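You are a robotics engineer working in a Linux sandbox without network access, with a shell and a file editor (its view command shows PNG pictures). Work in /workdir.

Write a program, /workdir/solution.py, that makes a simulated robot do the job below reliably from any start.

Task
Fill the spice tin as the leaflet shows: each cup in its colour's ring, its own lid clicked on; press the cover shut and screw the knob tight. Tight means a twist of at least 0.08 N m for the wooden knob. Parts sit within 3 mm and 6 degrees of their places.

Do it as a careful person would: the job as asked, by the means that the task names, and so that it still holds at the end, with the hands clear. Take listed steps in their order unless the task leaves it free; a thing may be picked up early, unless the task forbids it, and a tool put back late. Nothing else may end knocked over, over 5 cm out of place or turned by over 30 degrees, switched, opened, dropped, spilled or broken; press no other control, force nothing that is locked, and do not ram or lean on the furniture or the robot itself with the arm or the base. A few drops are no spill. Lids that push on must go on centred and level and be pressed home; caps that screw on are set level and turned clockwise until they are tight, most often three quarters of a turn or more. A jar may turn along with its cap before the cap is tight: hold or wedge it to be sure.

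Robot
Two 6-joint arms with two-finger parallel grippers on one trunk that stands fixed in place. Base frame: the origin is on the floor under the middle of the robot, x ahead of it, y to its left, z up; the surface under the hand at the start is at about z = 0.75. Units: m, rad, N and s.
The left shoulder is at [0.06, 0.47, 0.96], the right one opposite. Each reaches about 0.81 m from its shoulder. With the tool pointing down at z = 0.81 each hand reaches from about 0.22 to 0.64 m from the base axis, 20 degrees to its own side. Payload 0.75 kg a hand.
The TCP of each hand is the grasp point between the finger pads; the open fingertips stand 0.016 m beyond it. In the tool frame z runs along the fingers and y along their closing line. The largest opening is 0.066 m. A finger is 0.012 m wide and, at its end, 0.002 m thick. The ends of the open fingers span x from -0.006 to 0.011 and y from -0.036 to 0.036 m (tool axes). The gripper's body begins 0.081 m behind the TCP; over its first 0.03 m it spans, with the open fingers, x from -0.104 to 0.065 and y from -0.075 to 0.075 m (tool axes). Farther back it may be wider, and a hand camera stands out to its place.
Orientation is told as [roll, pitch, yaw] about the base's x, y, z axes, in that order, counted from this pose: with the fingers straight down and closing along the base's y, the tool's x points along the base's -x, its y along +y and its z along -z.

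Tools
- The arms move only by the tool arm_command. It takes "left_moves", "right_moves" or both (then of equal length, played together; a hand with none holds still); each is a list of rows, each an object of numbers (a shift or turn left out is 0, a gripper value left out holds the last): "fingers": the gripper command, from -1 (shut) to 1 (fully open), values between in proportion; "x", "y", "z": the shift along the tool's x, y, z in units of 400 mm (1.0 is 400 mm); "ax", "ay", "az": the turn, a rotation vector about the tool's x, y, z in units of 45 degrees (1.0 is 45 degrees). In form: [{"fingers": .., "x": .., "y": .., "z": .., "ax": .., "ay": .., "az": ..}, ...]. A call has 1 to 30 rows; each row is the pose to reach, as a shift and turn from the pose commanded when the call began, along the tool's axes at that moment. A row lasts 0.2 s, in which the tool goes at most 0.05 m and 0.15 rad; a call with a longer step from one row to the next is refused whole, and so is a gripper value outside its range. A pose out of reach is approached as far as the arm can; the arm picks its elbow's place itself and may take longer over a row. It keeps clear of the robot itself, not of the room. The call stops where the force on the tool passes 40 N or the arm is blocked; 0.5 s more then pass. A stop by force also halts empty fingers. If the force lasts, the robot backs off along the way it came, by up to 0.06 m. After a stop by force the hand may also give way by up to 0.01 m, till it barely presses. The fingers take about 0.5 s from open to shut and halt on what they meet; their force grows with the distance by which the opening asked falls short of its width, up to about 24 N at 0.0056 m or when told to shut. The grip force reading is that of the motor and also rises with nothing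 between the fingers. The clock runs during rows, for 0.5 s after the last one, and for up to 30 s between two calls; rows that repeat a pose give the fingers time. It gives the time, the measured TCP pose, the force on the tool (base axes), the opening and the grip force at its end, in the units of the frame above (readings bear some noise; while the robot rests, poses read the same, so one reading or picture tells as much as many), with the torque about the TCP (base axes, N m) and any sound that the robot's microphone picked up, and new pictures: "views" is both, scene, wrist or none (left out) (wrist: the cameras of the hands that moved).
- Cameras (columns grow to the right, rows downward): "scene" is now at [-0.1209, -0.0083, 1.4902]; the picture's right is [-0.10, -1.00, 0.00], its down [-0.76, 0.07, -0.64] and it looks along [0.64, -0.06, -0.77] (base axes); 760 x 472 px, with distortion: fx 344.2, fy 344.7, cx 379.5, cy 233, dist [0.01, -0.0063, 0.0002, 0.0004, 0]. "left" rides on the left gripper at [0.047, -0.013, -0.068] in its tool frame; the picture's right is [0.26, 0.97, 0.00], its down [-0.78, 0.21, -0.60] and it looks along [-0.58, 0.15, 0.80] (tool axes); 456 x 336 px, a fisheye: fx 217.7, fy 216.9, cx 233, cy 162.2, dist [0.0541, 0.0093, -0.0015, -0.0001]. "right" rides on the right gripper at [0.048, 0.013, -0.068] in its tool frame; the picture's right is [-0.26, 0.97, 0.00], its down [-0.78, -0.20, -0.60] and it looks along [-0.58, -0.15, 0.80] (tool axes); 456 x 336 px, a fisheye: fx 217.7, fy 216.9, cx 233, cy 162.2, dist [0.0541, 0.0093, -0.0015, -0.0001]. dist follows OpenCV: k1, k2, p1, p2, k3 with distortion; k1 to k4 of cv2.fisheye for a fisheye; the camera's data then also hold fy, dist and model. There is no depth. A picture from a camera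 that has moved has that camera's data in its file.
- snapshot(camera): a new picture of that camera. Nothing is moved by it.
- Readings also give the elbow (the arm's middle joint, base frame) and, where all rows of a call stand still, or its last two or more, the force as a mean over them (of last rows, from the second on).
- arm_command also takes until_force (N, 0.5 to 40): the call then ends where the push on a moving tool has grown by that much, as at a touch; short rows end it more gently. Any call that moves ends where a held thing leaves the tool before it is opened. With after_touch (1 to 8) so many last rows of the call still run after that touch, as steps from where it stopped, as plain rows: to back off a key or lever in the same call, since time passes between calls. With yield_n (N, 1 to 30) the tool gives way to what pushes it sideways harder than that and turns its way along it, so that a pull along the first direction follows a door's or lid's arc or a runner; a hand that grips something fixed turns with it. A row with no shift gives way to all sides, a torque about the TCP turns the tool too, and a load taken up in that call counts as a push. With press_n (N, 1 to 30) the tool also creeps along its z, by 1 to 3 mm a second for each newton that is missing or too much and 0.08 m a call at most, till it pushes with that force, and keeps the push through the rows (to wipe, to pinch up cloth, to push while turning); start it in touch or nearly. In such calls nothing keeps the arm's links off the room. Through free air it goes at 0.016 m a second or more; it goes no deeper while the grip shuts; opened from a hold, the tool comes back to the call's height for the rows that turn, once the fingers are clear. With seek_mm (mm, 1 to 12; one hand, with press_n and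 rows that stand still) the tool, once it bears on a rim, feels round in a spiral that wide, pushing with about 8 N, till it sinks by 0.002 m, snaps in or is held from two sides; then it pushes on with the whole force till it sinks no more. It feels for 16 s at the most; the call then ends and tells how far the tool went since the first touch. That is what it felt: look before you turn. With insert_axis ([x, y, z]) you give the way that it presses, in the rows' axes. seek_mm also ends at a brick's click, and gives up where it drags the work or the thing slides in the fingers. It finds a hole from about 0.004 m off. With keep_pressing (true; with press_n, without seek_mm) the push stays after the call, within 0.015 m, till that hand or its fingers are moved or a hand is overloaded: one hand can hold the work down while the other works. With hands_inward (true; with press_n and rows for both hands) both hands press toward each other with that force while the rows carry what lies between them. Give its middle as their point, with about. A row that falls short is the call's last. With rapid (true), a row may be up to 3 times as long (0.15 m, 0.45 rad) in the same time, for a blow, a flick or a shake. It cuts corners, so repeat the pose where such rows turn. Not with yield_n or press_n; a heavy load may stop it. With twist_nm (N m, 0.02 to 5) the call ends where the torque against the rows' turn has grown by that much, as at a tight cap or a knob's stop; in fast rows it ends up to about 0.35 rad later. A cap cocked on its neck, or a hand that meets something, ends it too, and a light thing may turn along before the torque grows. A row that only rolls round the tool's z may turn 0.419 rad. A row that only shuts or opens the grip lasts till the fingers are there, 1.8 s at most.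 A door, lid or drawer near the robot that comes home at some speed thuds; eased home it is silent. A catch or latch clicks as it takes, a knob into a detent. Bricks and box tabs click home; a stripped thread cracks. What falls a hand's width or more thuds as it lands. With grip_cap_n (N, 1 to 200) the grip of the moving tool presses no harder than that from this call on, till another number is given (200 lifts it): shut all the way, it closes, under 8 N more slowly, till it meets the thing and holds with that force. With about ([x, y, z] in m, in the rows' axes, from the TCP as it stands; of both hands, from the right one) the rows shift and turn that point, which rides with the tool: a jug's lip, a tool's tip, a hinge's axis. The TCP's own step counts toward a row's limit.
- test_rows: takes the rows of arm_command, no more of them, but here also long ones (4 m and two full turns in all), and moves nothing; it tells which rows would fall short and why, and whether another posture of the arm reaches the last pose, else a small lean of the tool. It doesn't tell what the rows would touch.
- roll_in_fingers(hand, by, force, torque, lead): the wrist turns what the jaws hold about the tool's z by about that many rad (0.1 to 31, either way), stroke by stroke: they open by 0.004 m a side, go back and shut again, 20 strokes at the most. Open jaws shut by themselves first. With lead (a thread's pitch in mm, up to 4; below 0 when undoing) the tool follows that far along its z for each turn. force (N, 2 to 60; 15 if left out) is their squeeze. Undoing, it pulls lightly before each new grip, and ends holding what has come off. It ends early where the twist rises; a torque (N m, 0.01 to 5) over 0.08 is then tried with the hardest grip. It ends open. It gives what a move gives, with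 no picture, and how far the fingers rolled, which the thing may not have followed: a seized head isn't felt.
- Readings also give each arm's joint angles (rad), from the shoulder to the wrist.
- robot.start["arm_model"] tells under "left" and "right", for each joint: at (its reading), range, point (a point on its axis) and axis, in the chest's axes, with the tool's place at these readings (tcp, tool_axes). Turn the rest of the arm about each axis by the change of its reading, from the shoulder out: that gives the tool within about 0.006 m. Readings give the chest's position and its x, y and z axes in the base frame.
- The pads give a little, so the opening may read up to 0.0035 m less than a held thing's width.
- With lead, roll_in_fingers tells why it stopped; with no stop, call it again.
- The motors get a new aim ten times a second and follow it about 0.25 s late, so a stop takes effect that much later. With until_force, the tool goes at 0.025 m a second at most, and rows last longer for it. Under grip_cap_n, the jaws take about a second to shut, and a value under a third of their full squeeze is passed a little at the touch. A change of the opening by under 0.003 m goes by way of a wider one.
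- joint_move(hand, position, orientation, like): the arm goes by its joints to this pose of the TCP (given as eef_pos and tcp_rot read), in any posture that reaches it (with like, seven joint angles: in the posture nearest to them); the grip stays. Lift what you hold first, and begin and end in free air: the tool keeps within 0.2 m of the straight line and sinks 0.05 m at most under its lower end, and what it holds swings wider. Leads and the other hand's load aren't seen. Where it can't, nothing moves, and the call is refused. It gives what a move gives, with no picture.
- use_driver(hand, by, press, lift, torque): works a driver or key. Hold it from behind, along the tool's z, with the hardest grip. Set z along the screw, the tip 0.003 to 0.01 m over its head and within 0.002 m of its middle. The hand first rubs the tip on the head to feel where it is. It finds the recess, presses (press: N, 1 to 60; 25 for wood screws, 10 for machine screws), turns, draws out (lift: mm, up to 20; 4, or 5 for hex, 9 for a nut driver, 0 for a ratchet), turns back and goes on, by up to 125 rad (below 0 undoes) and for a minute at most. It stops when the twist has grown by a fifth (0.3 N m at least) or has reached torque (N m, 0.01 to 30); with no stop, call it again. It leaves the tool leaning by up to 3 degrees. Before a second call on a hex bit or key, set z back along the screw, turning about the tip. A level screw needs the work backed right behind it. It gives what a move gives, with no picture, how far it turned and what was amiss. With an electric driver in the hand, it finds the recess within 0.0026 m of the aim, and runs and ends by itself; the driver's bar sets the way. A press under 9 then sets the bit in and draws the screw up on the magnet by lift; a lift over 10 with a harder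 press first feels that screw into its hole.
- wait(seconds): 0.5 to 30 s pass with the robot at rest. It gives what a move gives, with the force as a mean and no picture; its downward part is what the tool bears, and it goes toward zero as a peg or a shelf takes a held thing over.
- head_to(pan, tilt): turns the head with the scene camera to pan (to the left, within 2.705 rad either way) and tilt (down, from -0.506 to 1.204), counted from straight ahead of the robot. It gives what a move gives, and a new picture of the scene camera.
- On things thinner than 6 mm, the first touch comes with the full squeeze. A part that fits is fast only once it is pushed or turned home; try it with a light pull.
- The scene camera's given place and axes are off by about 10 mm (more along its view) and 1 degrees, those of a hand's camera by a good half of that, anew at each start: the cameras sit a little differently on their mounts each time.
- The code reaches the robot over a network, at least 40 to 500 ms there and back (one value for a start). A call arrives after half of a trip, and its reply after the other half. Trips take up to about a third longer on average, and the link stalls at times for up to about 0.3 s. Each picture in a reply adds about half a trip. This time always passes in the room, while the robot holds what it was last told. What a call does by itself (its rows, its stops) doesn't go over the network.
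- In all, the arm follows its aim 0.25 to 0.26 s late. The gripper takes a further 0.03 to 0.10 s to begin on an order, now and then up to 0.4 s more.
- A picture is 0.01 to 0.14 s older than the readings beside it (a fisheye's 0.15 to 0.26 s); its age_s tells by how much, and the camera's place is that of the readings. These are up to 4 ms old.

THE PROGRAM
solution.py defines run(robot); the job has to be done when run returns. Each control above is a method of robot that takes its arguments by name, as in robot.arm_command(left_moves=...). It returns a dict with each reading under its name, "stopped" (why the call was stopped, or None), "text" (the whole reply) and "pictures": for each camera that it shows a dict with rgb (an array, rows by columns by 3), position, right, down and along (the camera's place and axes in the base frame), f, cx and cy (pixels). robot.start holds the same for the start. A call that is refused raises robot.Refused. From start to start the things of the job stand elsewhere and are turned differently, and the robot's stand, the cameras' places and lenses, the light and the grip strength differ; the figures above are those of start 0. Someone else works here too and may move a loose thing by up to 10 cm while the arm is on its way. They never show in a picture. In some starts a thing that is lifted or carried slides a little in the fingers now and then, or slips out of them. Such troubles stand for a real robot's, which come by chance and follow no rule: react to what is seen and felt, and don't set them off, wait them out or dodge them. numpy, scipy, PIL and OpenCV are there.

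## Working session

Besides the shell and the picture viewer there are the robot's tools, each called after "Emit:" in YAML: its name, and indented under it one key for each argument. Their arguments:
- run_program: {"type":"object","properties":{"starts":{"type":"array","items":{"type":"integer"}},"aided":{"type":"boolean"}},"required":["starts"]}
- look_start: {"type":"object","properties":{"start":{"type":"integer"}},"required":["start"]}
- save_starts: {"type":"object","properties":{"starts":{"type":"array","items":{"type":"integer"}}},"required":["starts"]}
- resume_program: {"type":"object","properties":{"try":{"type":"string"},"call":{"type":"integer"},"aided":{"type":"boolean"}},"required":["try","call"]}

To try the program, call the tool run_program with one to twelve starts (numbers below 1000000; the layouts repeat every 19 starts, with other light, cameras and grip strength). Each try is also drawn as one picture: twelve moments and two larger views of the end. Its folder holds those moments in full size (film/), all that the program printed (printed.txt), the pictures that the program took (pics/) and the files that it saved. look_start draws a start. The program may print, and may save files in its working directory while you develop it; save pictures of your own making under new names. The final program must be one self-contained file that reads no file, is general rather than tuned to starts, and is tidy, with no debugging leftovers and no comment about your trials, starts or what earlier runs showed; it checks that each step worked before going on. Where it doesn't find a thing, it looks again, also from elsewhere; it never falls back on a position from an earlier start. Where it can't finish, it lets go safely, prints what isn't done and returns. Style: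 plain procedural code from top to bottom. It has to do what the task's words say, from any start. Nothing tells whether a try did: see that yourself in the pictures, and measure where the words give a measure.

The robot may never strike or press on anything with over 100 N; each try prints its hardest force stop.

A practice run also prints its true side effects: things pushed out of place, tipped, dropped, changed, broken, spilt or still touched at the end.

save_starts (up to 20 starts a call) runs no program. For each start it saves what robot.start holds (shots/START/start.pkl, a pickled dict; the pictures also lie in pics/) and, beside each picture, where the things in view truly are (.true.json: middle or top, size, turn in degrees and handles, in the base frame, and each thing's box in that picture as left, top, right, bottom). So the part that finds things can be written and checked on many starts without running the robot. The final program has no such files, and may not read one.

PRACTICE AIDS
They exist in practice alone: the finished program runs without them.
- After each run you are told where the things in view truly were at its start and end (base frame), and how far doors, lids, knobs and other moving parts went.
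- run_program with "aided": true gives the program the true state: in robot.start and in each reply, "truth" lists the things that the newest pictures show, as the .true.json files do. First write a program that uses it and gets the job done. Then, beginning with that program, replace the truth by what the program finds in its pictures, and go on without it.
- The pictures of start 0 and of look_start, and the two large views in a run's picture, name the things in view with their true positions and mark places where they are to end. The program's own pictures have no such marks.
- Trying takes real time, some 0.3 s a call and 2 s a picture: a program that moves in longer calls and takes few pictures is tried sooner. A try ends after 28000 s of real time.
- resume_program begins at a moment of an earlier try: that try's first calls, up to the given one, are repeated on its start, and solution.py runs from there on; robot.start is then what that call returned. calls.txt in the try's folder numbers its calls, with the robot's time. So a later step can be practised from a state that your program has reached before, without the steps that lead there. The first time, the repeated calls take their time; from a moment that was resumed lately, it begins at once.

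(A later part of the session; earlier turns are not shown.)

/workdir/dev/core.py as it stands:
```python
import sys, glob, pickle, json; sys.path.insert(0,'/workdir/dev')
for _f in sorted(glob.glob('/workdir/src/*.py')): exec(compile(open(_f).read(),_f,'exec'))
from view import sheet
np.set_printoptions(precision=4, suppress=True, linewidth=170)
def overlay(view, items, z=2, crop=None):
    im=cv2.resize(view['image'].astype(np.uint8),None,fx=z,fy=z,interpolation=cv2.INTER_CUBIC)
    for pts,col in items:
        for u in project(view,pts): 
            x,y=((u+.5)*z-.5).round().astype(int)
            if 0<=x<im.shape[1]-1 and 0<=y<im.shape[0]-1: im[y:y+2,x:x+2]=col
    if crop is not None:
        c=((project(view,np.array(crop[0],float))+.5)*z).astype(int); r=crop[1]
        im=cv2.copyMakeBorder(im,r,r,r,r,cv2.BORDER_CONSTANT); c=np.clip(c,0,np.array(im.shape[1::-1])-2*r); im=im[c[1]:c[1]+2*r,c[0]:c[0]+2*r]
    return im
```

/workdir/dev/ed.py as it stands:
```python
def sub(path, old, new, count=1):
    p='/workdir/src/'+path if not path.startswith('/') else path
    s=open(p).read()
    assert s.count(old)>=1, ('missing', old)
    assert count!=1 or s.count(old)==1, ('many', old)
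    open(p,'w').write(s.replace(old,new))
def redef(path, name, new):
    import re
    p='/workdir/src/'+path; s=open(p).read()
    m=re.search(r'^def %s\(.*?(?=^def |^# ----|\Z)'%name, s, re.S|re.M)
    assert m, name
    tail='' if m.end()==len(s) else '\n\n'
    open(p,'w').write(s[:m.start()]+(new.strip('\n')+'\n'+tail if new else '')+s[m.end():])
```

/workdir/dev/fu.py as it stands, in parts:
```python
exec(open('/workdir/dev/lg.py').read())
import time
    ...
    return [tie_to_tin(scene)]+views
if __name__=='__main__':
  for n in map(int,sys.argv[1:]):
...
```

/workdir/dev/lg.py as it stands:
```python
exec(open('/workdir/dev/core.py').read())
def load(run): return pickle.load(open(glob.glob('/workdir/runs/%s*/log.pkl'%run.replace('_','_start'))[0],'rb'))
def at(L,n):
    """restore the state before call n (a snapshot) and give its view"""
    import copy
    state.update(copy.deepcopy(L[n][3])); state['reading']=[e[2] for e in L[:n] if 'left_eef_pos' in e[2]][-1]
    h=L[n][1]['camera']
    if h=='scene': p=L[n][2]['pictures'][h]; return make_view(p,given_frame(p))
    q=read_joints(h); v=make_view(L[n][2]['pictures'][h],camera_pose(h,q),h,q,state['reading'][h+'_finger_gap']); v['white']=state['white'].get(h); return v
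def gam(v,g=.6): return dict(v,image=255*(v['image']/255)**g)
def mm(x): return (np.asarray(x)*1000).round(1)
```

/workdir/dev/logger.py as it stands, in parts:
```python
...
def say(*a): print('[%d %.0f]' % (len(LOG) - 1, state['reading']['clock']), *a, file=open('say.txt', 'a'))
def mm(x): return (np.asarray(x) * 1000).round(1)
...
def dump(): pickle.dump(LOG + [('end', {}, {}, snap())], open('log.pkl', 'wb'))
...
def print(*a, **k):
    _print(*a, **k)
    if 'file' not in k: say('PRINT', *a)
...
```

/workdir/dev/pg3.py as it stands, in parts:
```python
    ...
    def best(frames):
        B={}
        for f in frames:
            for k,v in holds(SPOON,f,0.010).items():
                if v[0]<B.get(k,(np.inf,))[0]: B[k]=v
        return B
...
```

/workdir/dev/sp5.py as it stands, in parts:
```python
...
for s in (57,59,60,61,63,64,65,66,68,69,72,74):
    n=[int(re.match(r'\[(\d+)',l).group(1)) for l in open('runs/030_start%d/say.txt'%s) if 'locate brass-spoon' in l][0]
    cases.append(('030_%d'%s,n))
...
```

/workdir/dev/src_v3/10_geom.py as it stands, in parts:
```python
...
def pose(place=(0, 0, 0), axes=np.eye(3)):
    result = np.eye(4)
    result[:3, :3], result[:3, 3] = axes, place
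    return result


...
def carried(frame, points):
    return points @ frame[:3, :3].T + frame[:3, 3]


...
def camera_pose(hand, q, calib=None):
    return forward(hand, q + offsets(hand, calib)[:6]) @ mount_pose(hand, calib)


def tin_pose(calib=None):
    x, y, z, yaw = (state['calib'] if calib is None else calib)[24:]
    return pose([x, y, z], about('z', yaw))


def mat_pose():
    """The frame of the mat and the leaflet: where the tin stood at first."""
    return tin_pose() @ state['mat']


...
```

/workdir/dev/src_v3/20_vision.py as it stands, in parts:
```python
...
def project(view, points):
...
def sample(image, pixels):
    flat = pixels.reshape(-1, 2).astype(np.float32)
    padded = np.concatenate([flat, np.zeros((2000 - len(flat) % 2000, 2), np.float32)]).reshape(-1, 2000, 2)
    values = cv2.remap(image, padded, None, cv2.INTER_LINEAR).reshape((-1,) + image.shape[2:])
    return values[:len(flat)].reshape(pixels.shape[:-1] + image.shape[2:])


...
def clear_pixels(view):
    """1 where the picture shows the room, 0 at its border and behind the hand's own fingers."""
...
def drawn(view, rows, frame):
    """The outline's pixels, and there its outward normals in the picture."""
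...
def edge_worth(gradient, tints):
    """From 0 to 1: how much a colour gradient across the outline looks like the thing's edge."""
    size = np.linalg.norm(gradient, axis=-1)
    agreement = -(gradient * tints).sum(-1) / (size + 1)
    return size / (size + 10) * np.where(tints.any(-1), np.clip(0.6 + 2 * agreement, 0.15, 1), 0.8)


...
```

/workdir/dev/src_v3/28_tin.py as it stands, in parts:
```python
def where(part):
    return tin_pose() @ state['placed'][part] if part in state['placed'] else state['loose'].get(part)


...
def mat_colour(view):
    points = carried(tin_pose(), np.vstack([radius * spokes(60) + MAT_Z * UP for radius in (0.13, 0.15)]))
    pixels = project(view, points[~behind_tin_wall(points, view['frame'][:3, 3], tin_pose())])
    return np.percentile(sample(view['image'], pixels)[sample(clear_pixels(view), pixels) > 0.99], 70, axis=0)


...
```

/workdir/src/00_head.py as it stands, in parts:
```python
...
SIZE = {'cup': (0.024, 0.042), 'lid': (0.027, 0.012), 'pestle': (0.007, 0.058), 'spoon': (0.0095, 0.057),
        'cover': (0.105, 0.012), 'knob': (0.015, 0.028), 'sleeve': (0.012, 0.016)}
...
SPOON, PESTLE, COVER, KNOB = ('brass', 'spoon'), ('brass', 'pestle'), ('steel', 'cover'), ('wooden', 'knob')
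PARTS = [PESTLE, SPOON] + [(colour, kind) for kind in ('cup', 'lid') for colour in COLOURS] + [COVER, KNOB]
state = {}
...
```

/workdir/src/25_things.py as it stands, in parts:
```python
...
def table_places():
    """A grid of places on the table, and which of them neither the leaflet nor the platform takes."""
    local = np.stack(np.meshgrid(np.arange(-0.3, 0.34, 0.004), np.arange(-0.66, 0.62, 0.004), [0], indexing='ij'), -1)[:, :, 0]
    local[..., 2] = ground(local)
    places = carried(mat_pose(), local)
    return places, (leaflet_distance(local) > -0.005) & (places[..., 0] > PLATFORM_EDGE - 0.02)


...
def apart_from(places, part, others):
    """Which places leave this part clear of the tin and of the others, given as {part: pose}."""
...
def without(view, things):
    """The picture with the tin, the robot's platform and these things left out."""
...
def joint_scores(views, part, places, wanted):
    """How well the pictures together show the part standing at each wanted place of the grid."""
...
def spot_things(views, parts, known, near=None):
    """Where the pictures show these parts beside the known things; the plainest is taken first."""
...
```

View /workdir/pics/a.png

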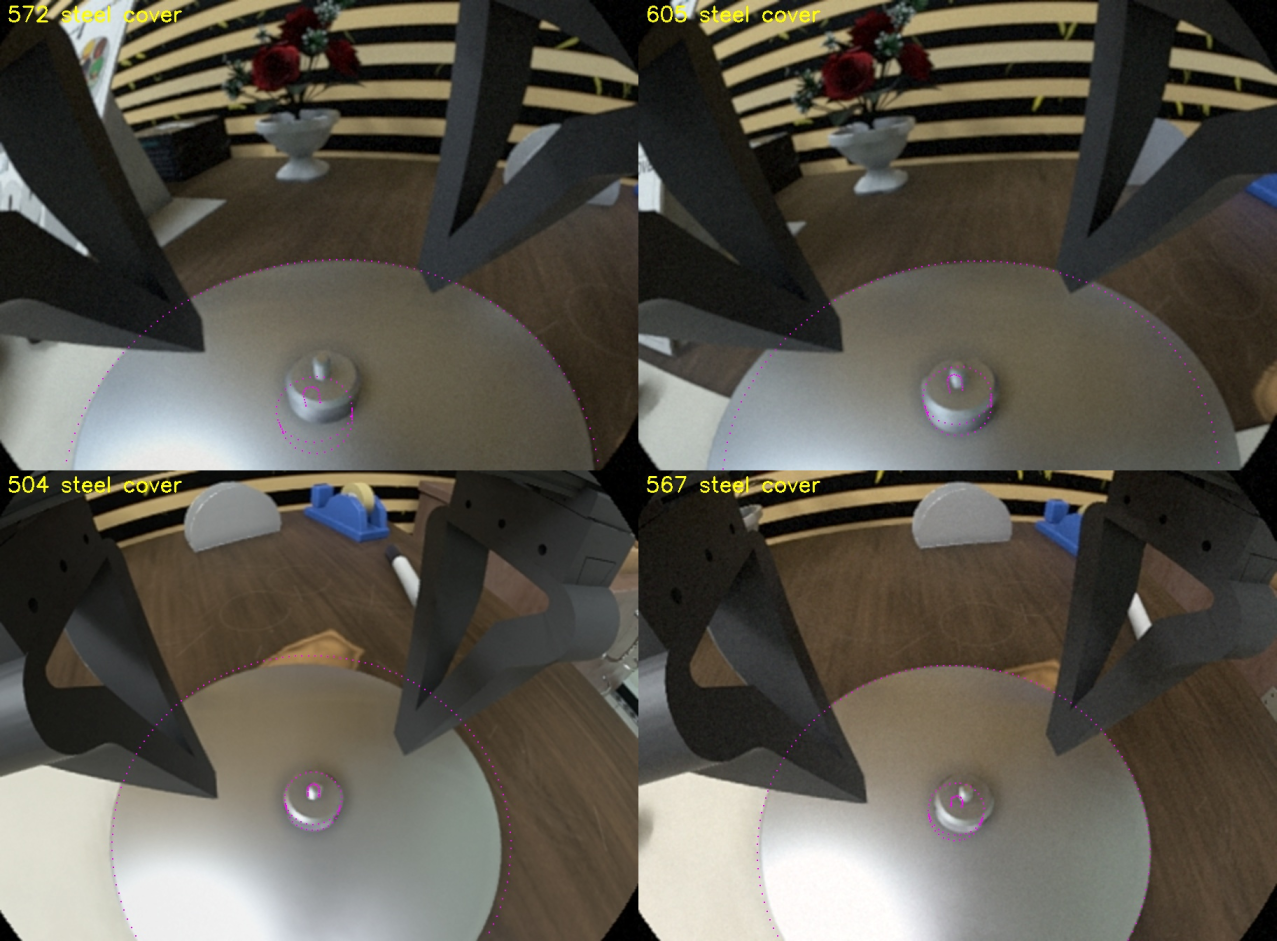

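```bash
cd /workdir && cat dev/fu.py | head -30; cat > dev/sv2.py <<'E'
exec(open('/workdir/dev/lg.py').read())
import copy,re,os
def survey_views(run):
    "views of the first survey, with the state after it"
    d=glob.glob('/workdir/runs/%s*'%run.replace('_','_start'))[0]; c='/workdir/dev/cache_%s.pkl'%run
    if not os.path.exists(c):
        L=load(run); N=[int(re.match(r'\[(\d+)',l).group(1)) for l in open(d+'/say.txt') if ' MAP ' in l][0]
        V=[at(L,n) for n in range(1,N+1) if L[n][0]=='snapshot']; st=copy.deepcopy(L[N+1][3]); state.update(st)
        for v in V:
            if v['hand']: v.update(frame=camera_pose(v['hand'],v['q']),white=state['white'][v['hand']])
            else: v['frame']=mat_pose()@state['scene']; v['white']=mat_colour(v)
            v['image']=v['image'].astype(np.uint8)
        T={}
        for e in L[:N+120]:
            for t in e[2].get('truth',[]) or []: T.setdefault(t['name'],t)
        for e in L:
            for t in e[2].get('truth',[]) or []: T.setdefault(t['name'],t)
        pickle.dump((V,st,T),open(c,'wb'))
    V,st,T=pickle.load(open(c,'rb')); state.update(st)
    return [dict(v,image=v['image'].astype(np.float32)) for v in V],T
def true_of(T,part): 
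    r=[t for n,t in T.items() if n.split()[0]==part[0] and n.split()[-1]==part[1]]
    return r[0] if r else None
if __name__=='__main__' and len(sys.argv)>1 and sys.argv[0].endswith('sv2.py'):
    for run in sys.argv[1:]:
        V,T=survey_views(run); k=true_of(T,KNOB); print(run,len(V),k and (k['centre'],k['tilt']),state['loose'].get(KNOB,np.zeros((4,4)))[:3,3], [p for p in PARTS if p not in state['loose']])
E
python dev/sv2.py 030_57 030_59 030_60 030_61 030_63 030_64 030_65 030_66 030_68 030_69 030_72 030_74 028_53 028_40
```

```text
exec(open('/workdir/dev/lg.py').read())
import time
LAY=pickle.load(open('dev/lay.pkl','rb'))
LAY[5][1][KNOB]=pose([0.663,-0.215,0.75]); LAY[3][1][KNOB]=pose([0.591,-0.015,0.758])
def load_views(n):
    st,scene,views=pickle.load(open(glob.glob('runs/*_start%d/views.pkl'%n)[0],'rb')); state.clear(); state.update(st)
    for v in views+[scene]: v['image']=v['image'].astype(np.float32); v.pop('clear',None)
    for v in views: v['white']=state['white'][v['hand']]
    return [tie_to_tin(scene)]+views
if __name__=='__main__':
  for n in map(int,sys.argv[1:]):
    views=load_views(n); t0=time.time()
    found=spot_things(views,PARTS,{}); places,free=table_places(); out=[]
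    tin,loose=LAY[n%19]
    for p in list(found)+[p for p in PARTS if p not in found]:
        S=state['scores'][p]; best=places[np.unravel_index(S.argmax(),S.shape)]
        second=(S*(np.linalg.norm(places-best,axis=-1)>0.03)).max()
        err=np.linalg.norm(((best-tin_pose()[:3,3])-(loose[p][:3,3]-tin[:3,3]))[:2])
        out.append('%s-%s %.2f/%.2f %d%s'%(p[0][:3],p[1][:3],S.max(),second,err*1000,' <<%s'%best.round(3) if err>0.012 else ''))
    print(n,'%.0fs'%(time.time()-t0),' | '.join(out))
030_57 15 ([0.444, -0.066, 0.856], 0) [ 0.5252 -0.2059  0.7584] []
030_59 15 None [ 0.5911 -0.335   0.7575] []
030_60 15 None [ 0.588  -0.0203  0.7593] []
030_61 15 ([0.605, -0.109, 0.764], 0) [0. 0. 0.] [('wooden', 'knob')]
030_63 15 ([0.298, -0.007, 0.772], 69) [ 0.5928 -0.1538  0.7586] []
030_64 15 None [ 0.473  -0.1444  0.7587] []
030_65 15 None [ 0.5359 -0.1239  0.7595] []
030_66 15 None [0.5417 0.0132 0.7584] []
030_68 15 ([0.396, 0.046, 0.854], 0) [0.537  0.1153 0.7587] []
030_69 15 ([0.619, -0.256, 0.764], 0) [0. 0. 0.] [('wooden', 'knob')]
030_72 15 None [0. 0. 0.] [('wooden', 'knob')]
030_74 15 ([0.583, -0.02, 0.772], 0) [ 0.5815 -0.0228  0.7583] []
028_53 15 None [0. 0. 0.] [('wooden', 'knob')]
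028_40 15 None [ 0.5901 -0.3352  0.7578] []
```

```bash
cd /workdir && cat > dev/kn2.py <<'E'
exec(open('/workdir/dev/sv2.py').read())
import time
def old_views(n):
    st,scene,views=pickle.load(open(glob.glob('runs/010_start%d/views.pkl'%n)[0],'rb')); state.clear(); state.update(st); state['mat']=np.eye(4); state['placed']={}
    for v in views+[scene]: v['image']=v['image'].astype(np.float32); v.pop('clear',None)
    for v in views: v['white']=state['white'][v['hand']]
    LAY=pickle.load(open('dev/lay.pkl','rb')); tin,loose=LAY[n%19]
    state['loose']={p:pose(f[:3,3]-tin[:3,3]+tin_pose()[:3,3],f[:3,:3]) for p,f in loose.items() if p!=KNOB}
    return views
REL={4:(.205,-.099),12:(.269,-.146),15:(.215,-.12),5:(.213,-.155),0:(.08,-.143),3:(.141,-.005)}
like0=likeness; tint0=tint_of
def standout(view):
    if 'standout' not in view:
        im=cv2.GaussianBlur(view['image'],(0,0),0.7); med=cv2.medianBlur(im.astype(np.uint8),51 if view['fisheye'] else 25)
        view['standout']=cv2.GaussianBlur(np.linalg.norm(np.log((im+12)/(med+12.)),axis=-1),(0,0),1.0).astype(np.float32)
    return view['standout']
def dark(view):
    return np.clip((0.75-((view['image']+8)/view['white']).mean(-1))/0.2,0.3,1)
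VAR={'orig':(like0,True),'plain':(like0,False),
     'so*like':(lambda v,p:(like0(v,p)**0.3*np.clip(standout(v)/0.3,0,1)).astype(np.float32),False),
     'so*dark':(lambda v,p:(dark(v)*np.clip(standout(v)/0.3,0,1)).astype(np.float32),False)}
for run in sys.argv[1:]:
    views=survey_views(run)[0] if '_' in run else old_views(int(run)); lay=int(run.split('_')[-1])%19
    known={p:f for p,f in state['loose'].items() if p!=KNOB}; places,free=table_places(); masked=[without(v,known) for v in views]
    for name,(lk,tint) in VAR.items():
        likeness=lk; tint_of=tint0 if tint else lambda c: np.zeros(3) if c=='wooden' else tint0(c)
        t0=time.time(); S=joint_scores(masked,KNOB,places,free&apart_from(places,KNOB,known)); top=[]
        for k in range(4):
            b=places[np.unravel_index(S.argmax(),S.shape)]; r=(b-tin_pose()[:3,3])[:2]; top.append('%.2f%s'%(S.max(),'*' if np.linalg.norm(r-REL[lay])<.02 else '(%d,%d)'%(*(r*1000),))); S=S*(np.linalg.norm(places-b,axis=-1)>0.03)
        print(run,name,'%.0fs'%(time.time()-t0),*top)
E
python dev/kn2.py 030_61 030_69 030_72 028_53 24 31 34 030_57 030_60
```

```text
030_61 orig 1s 0.21(-175,-152) 0.20(176,-71) 0.19(-175,-120) 0.19(-182,-340)
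030_61 plain 1s 0.26* 0.22(-175,-144) 0.22(-179,-272) 0.21(-179,-176)
030_61 so*like 2s 0.31* 0.28(176,-71) 0.25(213,-563) 0.25(151,248)
030_61 so*dark 2s 0.38(86,564) 0.38(110,600) 0.37* 0.36(-13,575)
030_69 orig 1s 0.21(176,-71) 0.20(195,376) 0.20(331,404) 0.18(295,396)
030_69 plain 1s 0.26* 0.20(203,376) 0.20(331,404) 0.20(172,-71)
030_69 so*like 2s 0.31* 0.27(208,-559) 0.27(172,-67) 0.25(179,372)
030_69 so*dark 1s 0.38(103,592) 0.37(235,556) 0.37(135,580) 0.36(271,556)
030_72 orig 1s 0.20(-185,242) 0.19(-185,210) 0.19(228,-602) 0.19(175,-74)
030_72 plain 1s 0.22(-185,242) 0.22* 0.21(-185,210) 0.21(-228,-657)
030_72 so*like 2s 0.29* 0.28(-256,259) 0.27(200,-566) 0.26(163,-54)
030_72 so*dark 2s 0.38(131,566) 0.37* 0.37(83,571) 0.36(203,565)
028_53 orig 1s 0.21(175,-73) 0.20(-181,-154) 0.19(-176,-110) 0.19(-181,-186)
028_53 plain 1s 0.24* 0.20(-181,-158) 0.20(175,-73) 0.20(-176,-122)
028_53 so*like 2s 0.29* 0.28(175,-73) 0.27(207,-573) 0.26(-177,-150)
028_53 so*dark 2s 0.40(48,567) 0.39(80,571) 0.38(112,571) 0.37(44,603)
24 orig 1s 0.23(-182,-149) 0.21(-181,-117) 0.20(167,-62) 0.19(-182,-181)
24 plain 1s 0.24(-178,-137) 0.22(-178,-169) 0.21(-173,-69) 0.20(-177,-105)
24 so*like 2s 0.27(167,-58) 0.25(-174,-137) 0.24(163,-2) 0.23(-178,-169)
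24 so*dark 1s 0.32(167,-58) 0.29(48,563) 0.29(-247,551) 0.28(173,365)
31 orig 1s 0.20(180,-70) 0.19(-49,-436) 0.17(96,-67) 0.17(-141,-432)
31 plain 1s 0.21* 0.20(180,-70) 0.19(-53,-432) 0.18(-106,423)
31 so*like 2s 0.26(172,-66) 0.24(104,-55) 0.24* 0.23(168,-11)
31 so*dark 1s 0.30(172,-66) 0.30(12,580) 0.29(104,-55) 0.29*
34 orig 1s 0.23(-181,-142) 0.22(-180,-110) 0.21(-181,-182) 0.21(-176,-78)
34 plain 1s 0.24(-177,-142) 0.23(-176,-110) 0.22(-181,-182) 0.22*
34 so*like 2s 0.27* 0.27(-177,-146) 0.27(171,-69) 0.26(-176,-110)
34 so*dark 1s 0.32* 0.31(171,-69) 0.29(-177,-146) 0.28(40,563)
030_57 orig 1s 0.43* 0.20(175,-68) 0.19(185,371) 0.19(-180,-155)
030_57 plain 1s 0.39* 0.20(-180,-155) 0.19(-183,196) 0.19(-186,528)
030_57 so*like 2s 0.49* 0.27(175,-68) 0.26(-69,564) 0.26(209,-564)
030_57 so*dark 2s 0.55* 0.39(106,595) 0.37(106,563) 0.37(218,563)
030_60 orig 1s 0.32* 0.20(-183,525) 0.20(203,374) 0.20(171,-73)
030_60 plain 1s 0.34* 0.21(-173,-162) 0.21(-182,137) 0.21(-186,173)
030_60 so*like 2s 0.41* 0.29(207,-569) 0.27(171,-69) 0.26(274,-594)
030_60 so*dark 2s 0.46* 0.39(340,561) 0.39(224,558) 0.39(188,558)
```

```bash
cd /workdir && python - <<'E'
s=open('dev/kn2.py').read()
a=s.index("VAR={"); b=s.index("for run in sys.argv")
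s=s[:a]+'''
os0=outline_scores
def make(geo,norm,dirn):
  def outline_scores(view, rows, frame, shifts, blur, like=None):
    key=(blur,norm)
    if key not in view:
        smooth = cv2.GaussianBlur(view['image'], (0, 0), blur)
        if norm: smooth=norm*np.log(smooth+20)
        smooth=smooth* (0.5 + blur) / 8
        view[key] = cv2.Sobel(smooth, -1, 1, 0), cv2.Sobel(smooth, -1, 0, 1)
    rows = rows[::1 + len(rows) // 90]
    normals = drawn(view, rows, frame)[1]
    pixels = project(view, carried(frame, rows[:, :3]) + shifts[:, None])
    gx,gy=sample(view[key][0], pixels),sample(view[key][1], pixels)
    gradient = gx * normals[:, :1] + gy * normals[:, 1:]
    clear = sample(clear_pixels(view), pixels)
    worth = edge_worth(gradient, rows[:, 9:])
    if dirn: worth*=((gradient**2).sum(-1)/((gx**2+gy**2).sum(-1)+1))**dirn
    if like is not None:
        inside, outside = (sample(like, pixels + side * (1 + blur) * normals) for side in (-1, 1))
        worth *= np.where(rows[:, 9:].any(1), np.sqrt(inside) * (1 - 0.6 * outside), np.sqrt(inside.mean(1))[:, None])
    if geo: return ((np.sqrt(worth) * clear).sum(1) / (0.8 * clear.sum(1) + 0.2 * len(rows)))**2
    return (worth * clear).sum(1) / (0.8 * clear.sum(1) + 0.2 * len(rows))
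  return outline_scores
SO=lambda v,p:(like0(v,p)**0.3*np.clip(standout(v)/0.3,0,1)).astype(np.float32)
LK=lambda v,p:(like0(v,p)**0.3).astype(np.float32)
VAR={'norm dir':(like0,make(0,150,1)),'norm dir2':(like0,make(0,150,2)),'SO norm dir2':(SO,make(0,150,2)),'LK norm dir2':(LK,make(0,150,2)),'SO norm dir4':(SO,make(0,150,4)),'SO norm dir2 geo':(SO,make(1,150,2))}
'''+s[b:]
s=s.replace("for name,(lk,tint) in VAR.items():","for name,(lk,outline_scores) in VAR.items():\n        tint=False")
open('dev/kn3.py','w').write(s)
E
python dev/kn3.py 030_61 030_72 24 31 34 030_60
```

```text
030_61 norm dir 1s 0.28* 0.20(-182,-360) 0.19(-178,-324) 0.18(-179,-288)
030_61 norm dir2 1s 0.24* 0.17(-186,-364) 0.16(-178,-324) 0.15(-179,-288)
030_61 SO norm dir2 2s 0.29* 0.20(-210,-412) 0.19(180,-75) 0.16(-184,231)
030_61 LK norm dir2 2s 0.30* 0.20(-210,-412) 0.19(180,-75) 0.19(-182,-364)
030_61 SO norm dir4 2s 0.24* 0.16(-210,-412) 0.14(180,-75) 0.13(-184,231)
030_61 SO norm dir2 geo 2s 0.25* 0.17(-210,-412) 0.13(180,-75) 0.12(-117,315)
030_72 norm dir 1s 0.22* 0.21(-189,214) 0.20(-184,246) 0.17(-231,-641)
030_72 norm dir2 1s 0.19* 0.18(-189,214) 0.17(-184,246) 0.15(-188,-361)
030_72 SO norm dir2 2s 0.25* 0.19(-48,616) 0.18(-188,-337) 0.17(-185,242)
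030_72 LK norm dir2 2s 0.26* 0.21(-185,242) 0.20(-188,-333) 0.19(-185,210)
030_72 SO norm dir4 2s 0.21* 0.15(-48,616) 0.14(-188,-333) 0.14(-185,242)
030_72 SO norm dir2 geo 2s 0.21* 0.15(-48,616) 0.14(-277,235) 0.13(-188,-333)
24 norm dir 1s 0.21(-182,-157) 0.20* 0.20(-193,-365) 0.19(-188,-329)
24 norm dir2 1s 0.17(-182,-157) 0.17* 0.17(-193,-365) 0.17(-188,-329)
24 SO norm dir2 2s 0.20* 0.18(177,369) 0.18(-182,-157) 0.17(-189,-377)
24 LK norm dir2 2s 0.22* 0.20(-189,-377) 0.20(-182,-157) 0.19(-189,-333)
24 SO norm dir4 1s 0.16* 0.15(177,369) 0.14(-189,-377) 0.14(-182,-157)
24 SO norm dir2 geo 1s 0.16* 0.14(177,369) 0.14(-182,-157) 0.13(-193,-377)
31 norm dir 1s 0.21* 0.17(-137,-436) 0.16(-53,-432) 0.16(180,-78)
31 norm dir2 1s 0.18* 0.14(-137,-436) 0.13(-53,-432) 0.12(180,-74)
31 SO norm dir2 2s 0.21* 0.17(-137,-432) 0.16(176,-70) 0.14(-53,-432)
31 LK norm dir2 2s 0.22* 0.19(-137,-432) 0.17(180,-74) 0.16(-45,-436)
31 SO norm dir4 1s 0.17* 0.14(-137,-432) 0.12(176,-70) 0.11(96,-67)
31 SO norm dir2 geo 1s 0.17* 0.13(-137,-432) 0.11(180,-70) 0.09(-53,-432)
34 norm dir 1s 0.25* 0.21(-186,-322) 0.21(-181,-162) 0.20(-186,-366)
34 norm dir2 1s 0.22* 0.18(-186,-322) 0.18(-186,-366) 0.17(-181,-162)
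34 SO norm dir2 1s 0.26* 0.19(-181,-162) 0.19(-186,-334) 0.18(-176,-130)
34 LK norm dir2 2s 0.27* 0.21(-186,-334) 0.21(-181,-162) 0.20(-186,-366)
34 SO norm dir4 1s 0.22* 0.15(-186,-334) 0.15(-181,-162) 0.14(-182,201)
34 SO norm dir2 geo 1s 0.23* 0.15(-186,-338) 0.15(-181,-150) 0.14(-182,201)
030_60 norm dir 1s 0.32* 0.20(-186,173) 0.19(-186,137) 0.19(-186,205)
030_60 norm dir2 1s 0.28* 0.17(-186,197) 0.17(-186,149) 0.15(-187,97)
030_60 SO norm dir2 2s 0.35* 0.17(199,-565) 0.17(-185,233) 0.17(127,-33)
030_60 LK norm dir2 2s 0.35* 0.19(-186,197) 0.19(195,-561) 0.19(-186,149)
030_60 SO norm dir4 2s 0.30* 0.14(195,-561) 0.13(-181,237) 0.13(127,-33)
030_60 SO norm dir2 geo 2s 0.29* 0.14(199,-565) 0.13(-229,241) 0.13(-185,233)
```

```bash
cd /workdir && cp -r src dev/src_v4 && python - <<'E'
exec(open('dev/ed.py').read())
redef('20_vision.py','outline_scores','''
def outline_scores(view, rows, frame, shifts, blur, like=None):
    """For each shift, how well the outline runs along edges and, given a likeness picture, round its own colour."""
    if blur not in view:
        smooth = 150 * np.log(cv2.GaussianBlur(view['image'], (0, 0), blur) + 20) * (0.5 + blur) / 8
        view[blur] = cv2.Sobel(smooth, -1, 1, 0), cv2.Sobel(smooth, -1, 0, 1)
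    rows = rows[::1 + len(rows) // 90]
    normals = drawn(view, rows, frame)[1]
    pixels = project(view, carried(frame, rows[:, :3]) + shifts[:, None])
    rightward, downward = (sample(slope, pixels) for slope in view[blur])
    gradient = rightward * normals[:, :1] + downward * normals[:, 1:]
    clear = sample(clear_pixels(view), pixels)
    worth = edge_worth(gradient, rows[:, 9:]) * ((gradient ** 2).sum(-1) / ((rightward ** 2 + downward ** 2).sum(-1) + 1)) ** 2
    if like is not None:
        inside, outside = (sample(like, pixels + side * (1 + blur) * normals) for side in (-1, 1))
        worth *= np.where(rows[:, 9:].any(1), np.sqrt(inside) * (1 - 0.6 * outside), np.sqrt(inside.mean(1))[:, None])
    return (worth * clear).sum(1) / (0.8 * clear.sum(1) + 0.2 * len(rows))
''')
E
cat > dev/kn4.py <<'E'
exec(open('/workdir/dev/sv2.py').read())
LAY=pickle.load(open('dev/lay.pkl','rb'))
for l,r in {4:(.205,-.099),12:(.269,-.146),15:(.215,-.12),5:(.213,-.155),3:(.141,-.005),6:(.145,-.04)}.items(): LAY[l][1][KNOB]=pose(LAY[l][0][:3,3]+[*r,0])
like0=likeness; tint0=tint_of
mode=sys.argv[1]
def likeness(v,p): return like0(v,p)**(0.3 if p==KNOB else 0.6 if p[0]=='black' and 'b' in mode else 1)
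def tint_of(c): return np.zeros(3) if c=='wooden' or c=='black' and 'p' in mode else tint0(c)
for run in sys.argv[2:]:
    views,T=survey_views(run); tin,loose=LAY[int(run.split('_')[-1])%19]
    found=spot_things(views,PARTS,{}); places,free=table_places(); out=[]; best=[]
    for p in PARTS:
        S=state['scores'][p]; b=places[np.unravel_index(S.argmax(),S.shape)]
        second=(S*(np.linalg.norm(places-b,axis=-1)>0.03+SIZE[p[1]][0]*(p==COVER))).max()
        err=np.linalg.norm(((b-tin_pose()[:3,3])-(loose[p][:3,3]-tin[:3,3]))[:2]); best.append(S.max())
        if err>0.015 or second>0.7*S.max() or p[0]=='black' or S.max()<0.2: out.append('%s-%s %.2f/%.2f%s'%(p[0][:3],p[1][:3],S.max(),second,' ERR%d%s'%(err*1000,mm(b-tin_pose()[:3,3])[:2].round()) if err>0.015 else ''))
    print(run,'med %.2f'%np.median(best),' | '.join(out))
E
R="030_57 030_59 030_60 030_61 030_63 030_64 030_65 030_66 030_68 030_69 030_72 030_74 028_53"; (python dev/kn4.py x $R > /tmp/a.txt &  python dev/kn4.py bp $R > /tmp/b.txt; wait); cat /tmp/a.txt; echo; cat /tmp/b.txt
```

```text
030_57 med 0.37 bra-spo 0.36/0.28 | bla-cup 0.31/0.00 | bla-lid 0.50/0.25
030_59 med 0.36 bra-spo 0.37/0.28 | bla-cup 0.30/0.13 | bla-lid 0.40/0.28
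030_60 med 0.38 bla-cup 0.27/0.00 | bla-lid 0.49/0.24
030_61 med 0.38 bra-spo 0.39/0.30 | bla-cup 0.27/0.00 | bla-lid 0.45/0.18
030_63 med 0.38 bla-cup 0.30/0.13 | bla-lid 0.40/0.28
030_64 med 0.40 bra-spo 0.42/0.30 | bla-cup 0.28/0.00 | bla-lid 0.39/0.26
030_65 med 0.36 bra-spo 0.39/0.32 | bla-cup 0.30/0.12 | bla-lid 0.21/0.10
030_66 med 0.36 bla-cup 0.31/0.14 | bla-lid 0.23/0.09 | ste-cov 0.37/0.22 ERR20[ 114. -354.]
030_68 med 0.38 bra-spo 0.41/0.30 | bla-cup 0.33/0.00 | bla-lid 0.46/0.33
030_69 med 0.37 bla-cup 0.20/0.12 | bla-lid 0.45/0.00 | woo-kno 0.27/0.24
030_72 med 0.36 bra-pes 0.37/0.26 | bla-cup 0.18/0.15 | bla-lid 0.45/0.17 | woo-kno 0.26/0.21
030_74 med 0.38 bra-spo 0.41/0.31 | bla-cup 0.33/0.00 | bla-lid 0.49/0.29
028_53 med 0.40 bra-spo 0.42/0.34 | bla-cup 0.24/0.13 | bla-lid 0.52/0.00 | woo-kno 0.29/0.21

030_57 med 0.37 bra-spo 0.36/0.28 | bla-cup 0.34/0.16 | bla-lid 0.47/0.29
030_59 med 0.36 bra-spo 0.37/0.28 | bla-cup 0.34/0.16 | bla-lid 0.39/0.32
030_60 med 0.38 bla-cup 0.27/0.14 | bla-lid 0.46/0.30
030_61 med 0.38 bra-spo 0.39/0.30 | bla-cup 0.30/0.13 | bla-lid 0.45/0.24
030_63 med 0.38 bla-cup 0.35/0.16 | bla-lid 0.38/0.32
030_64 med 0.40 bra-spo 0.42/0.30 | bla-cup 0.34/0.00 | bla-lid 0.40/0.30
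030_65 med 0.36 bra-spo 0.39/0.32 | bla-cup 0.15/0.14 ERR933[ 188. -629.] | bla-lid 0.34/0.27 ERR160[ 66. 292.]
030_66 med 0.36 bla-cup 0.34/0.15 | bla-lid 0.28/0.15 | ste-cov 0.37/0.22 ERR20[ 114. -354.]
030_68 med 0.38 bra-spo 0.41/0.30 | bla-cup 0.38/0.16 | bla-lid 0.44/0.36
030_69 med 0.37 bla-cup 0.24/0.16 | bla-lid 0.43/0.25 | woo-kno 0.27/0.24
030_72 med 0.36 bra-pes 0.37/0.26 | bla-cup 0.22/0.16 | bla-lid 0.45/0.25 | woo-kno 0.26/0.21
030_74 med 0.38 bra-spo 0.41/0.31 | bla-cup 0.34/0.00 | bla-lid 0.45/0.32
028_53 med 0.40 bra-spo 0.42/0.34 | bla-cup 0.26/0.14 | bla-lid 0.49/0.25 | woo-kno 0.29/0.21
```

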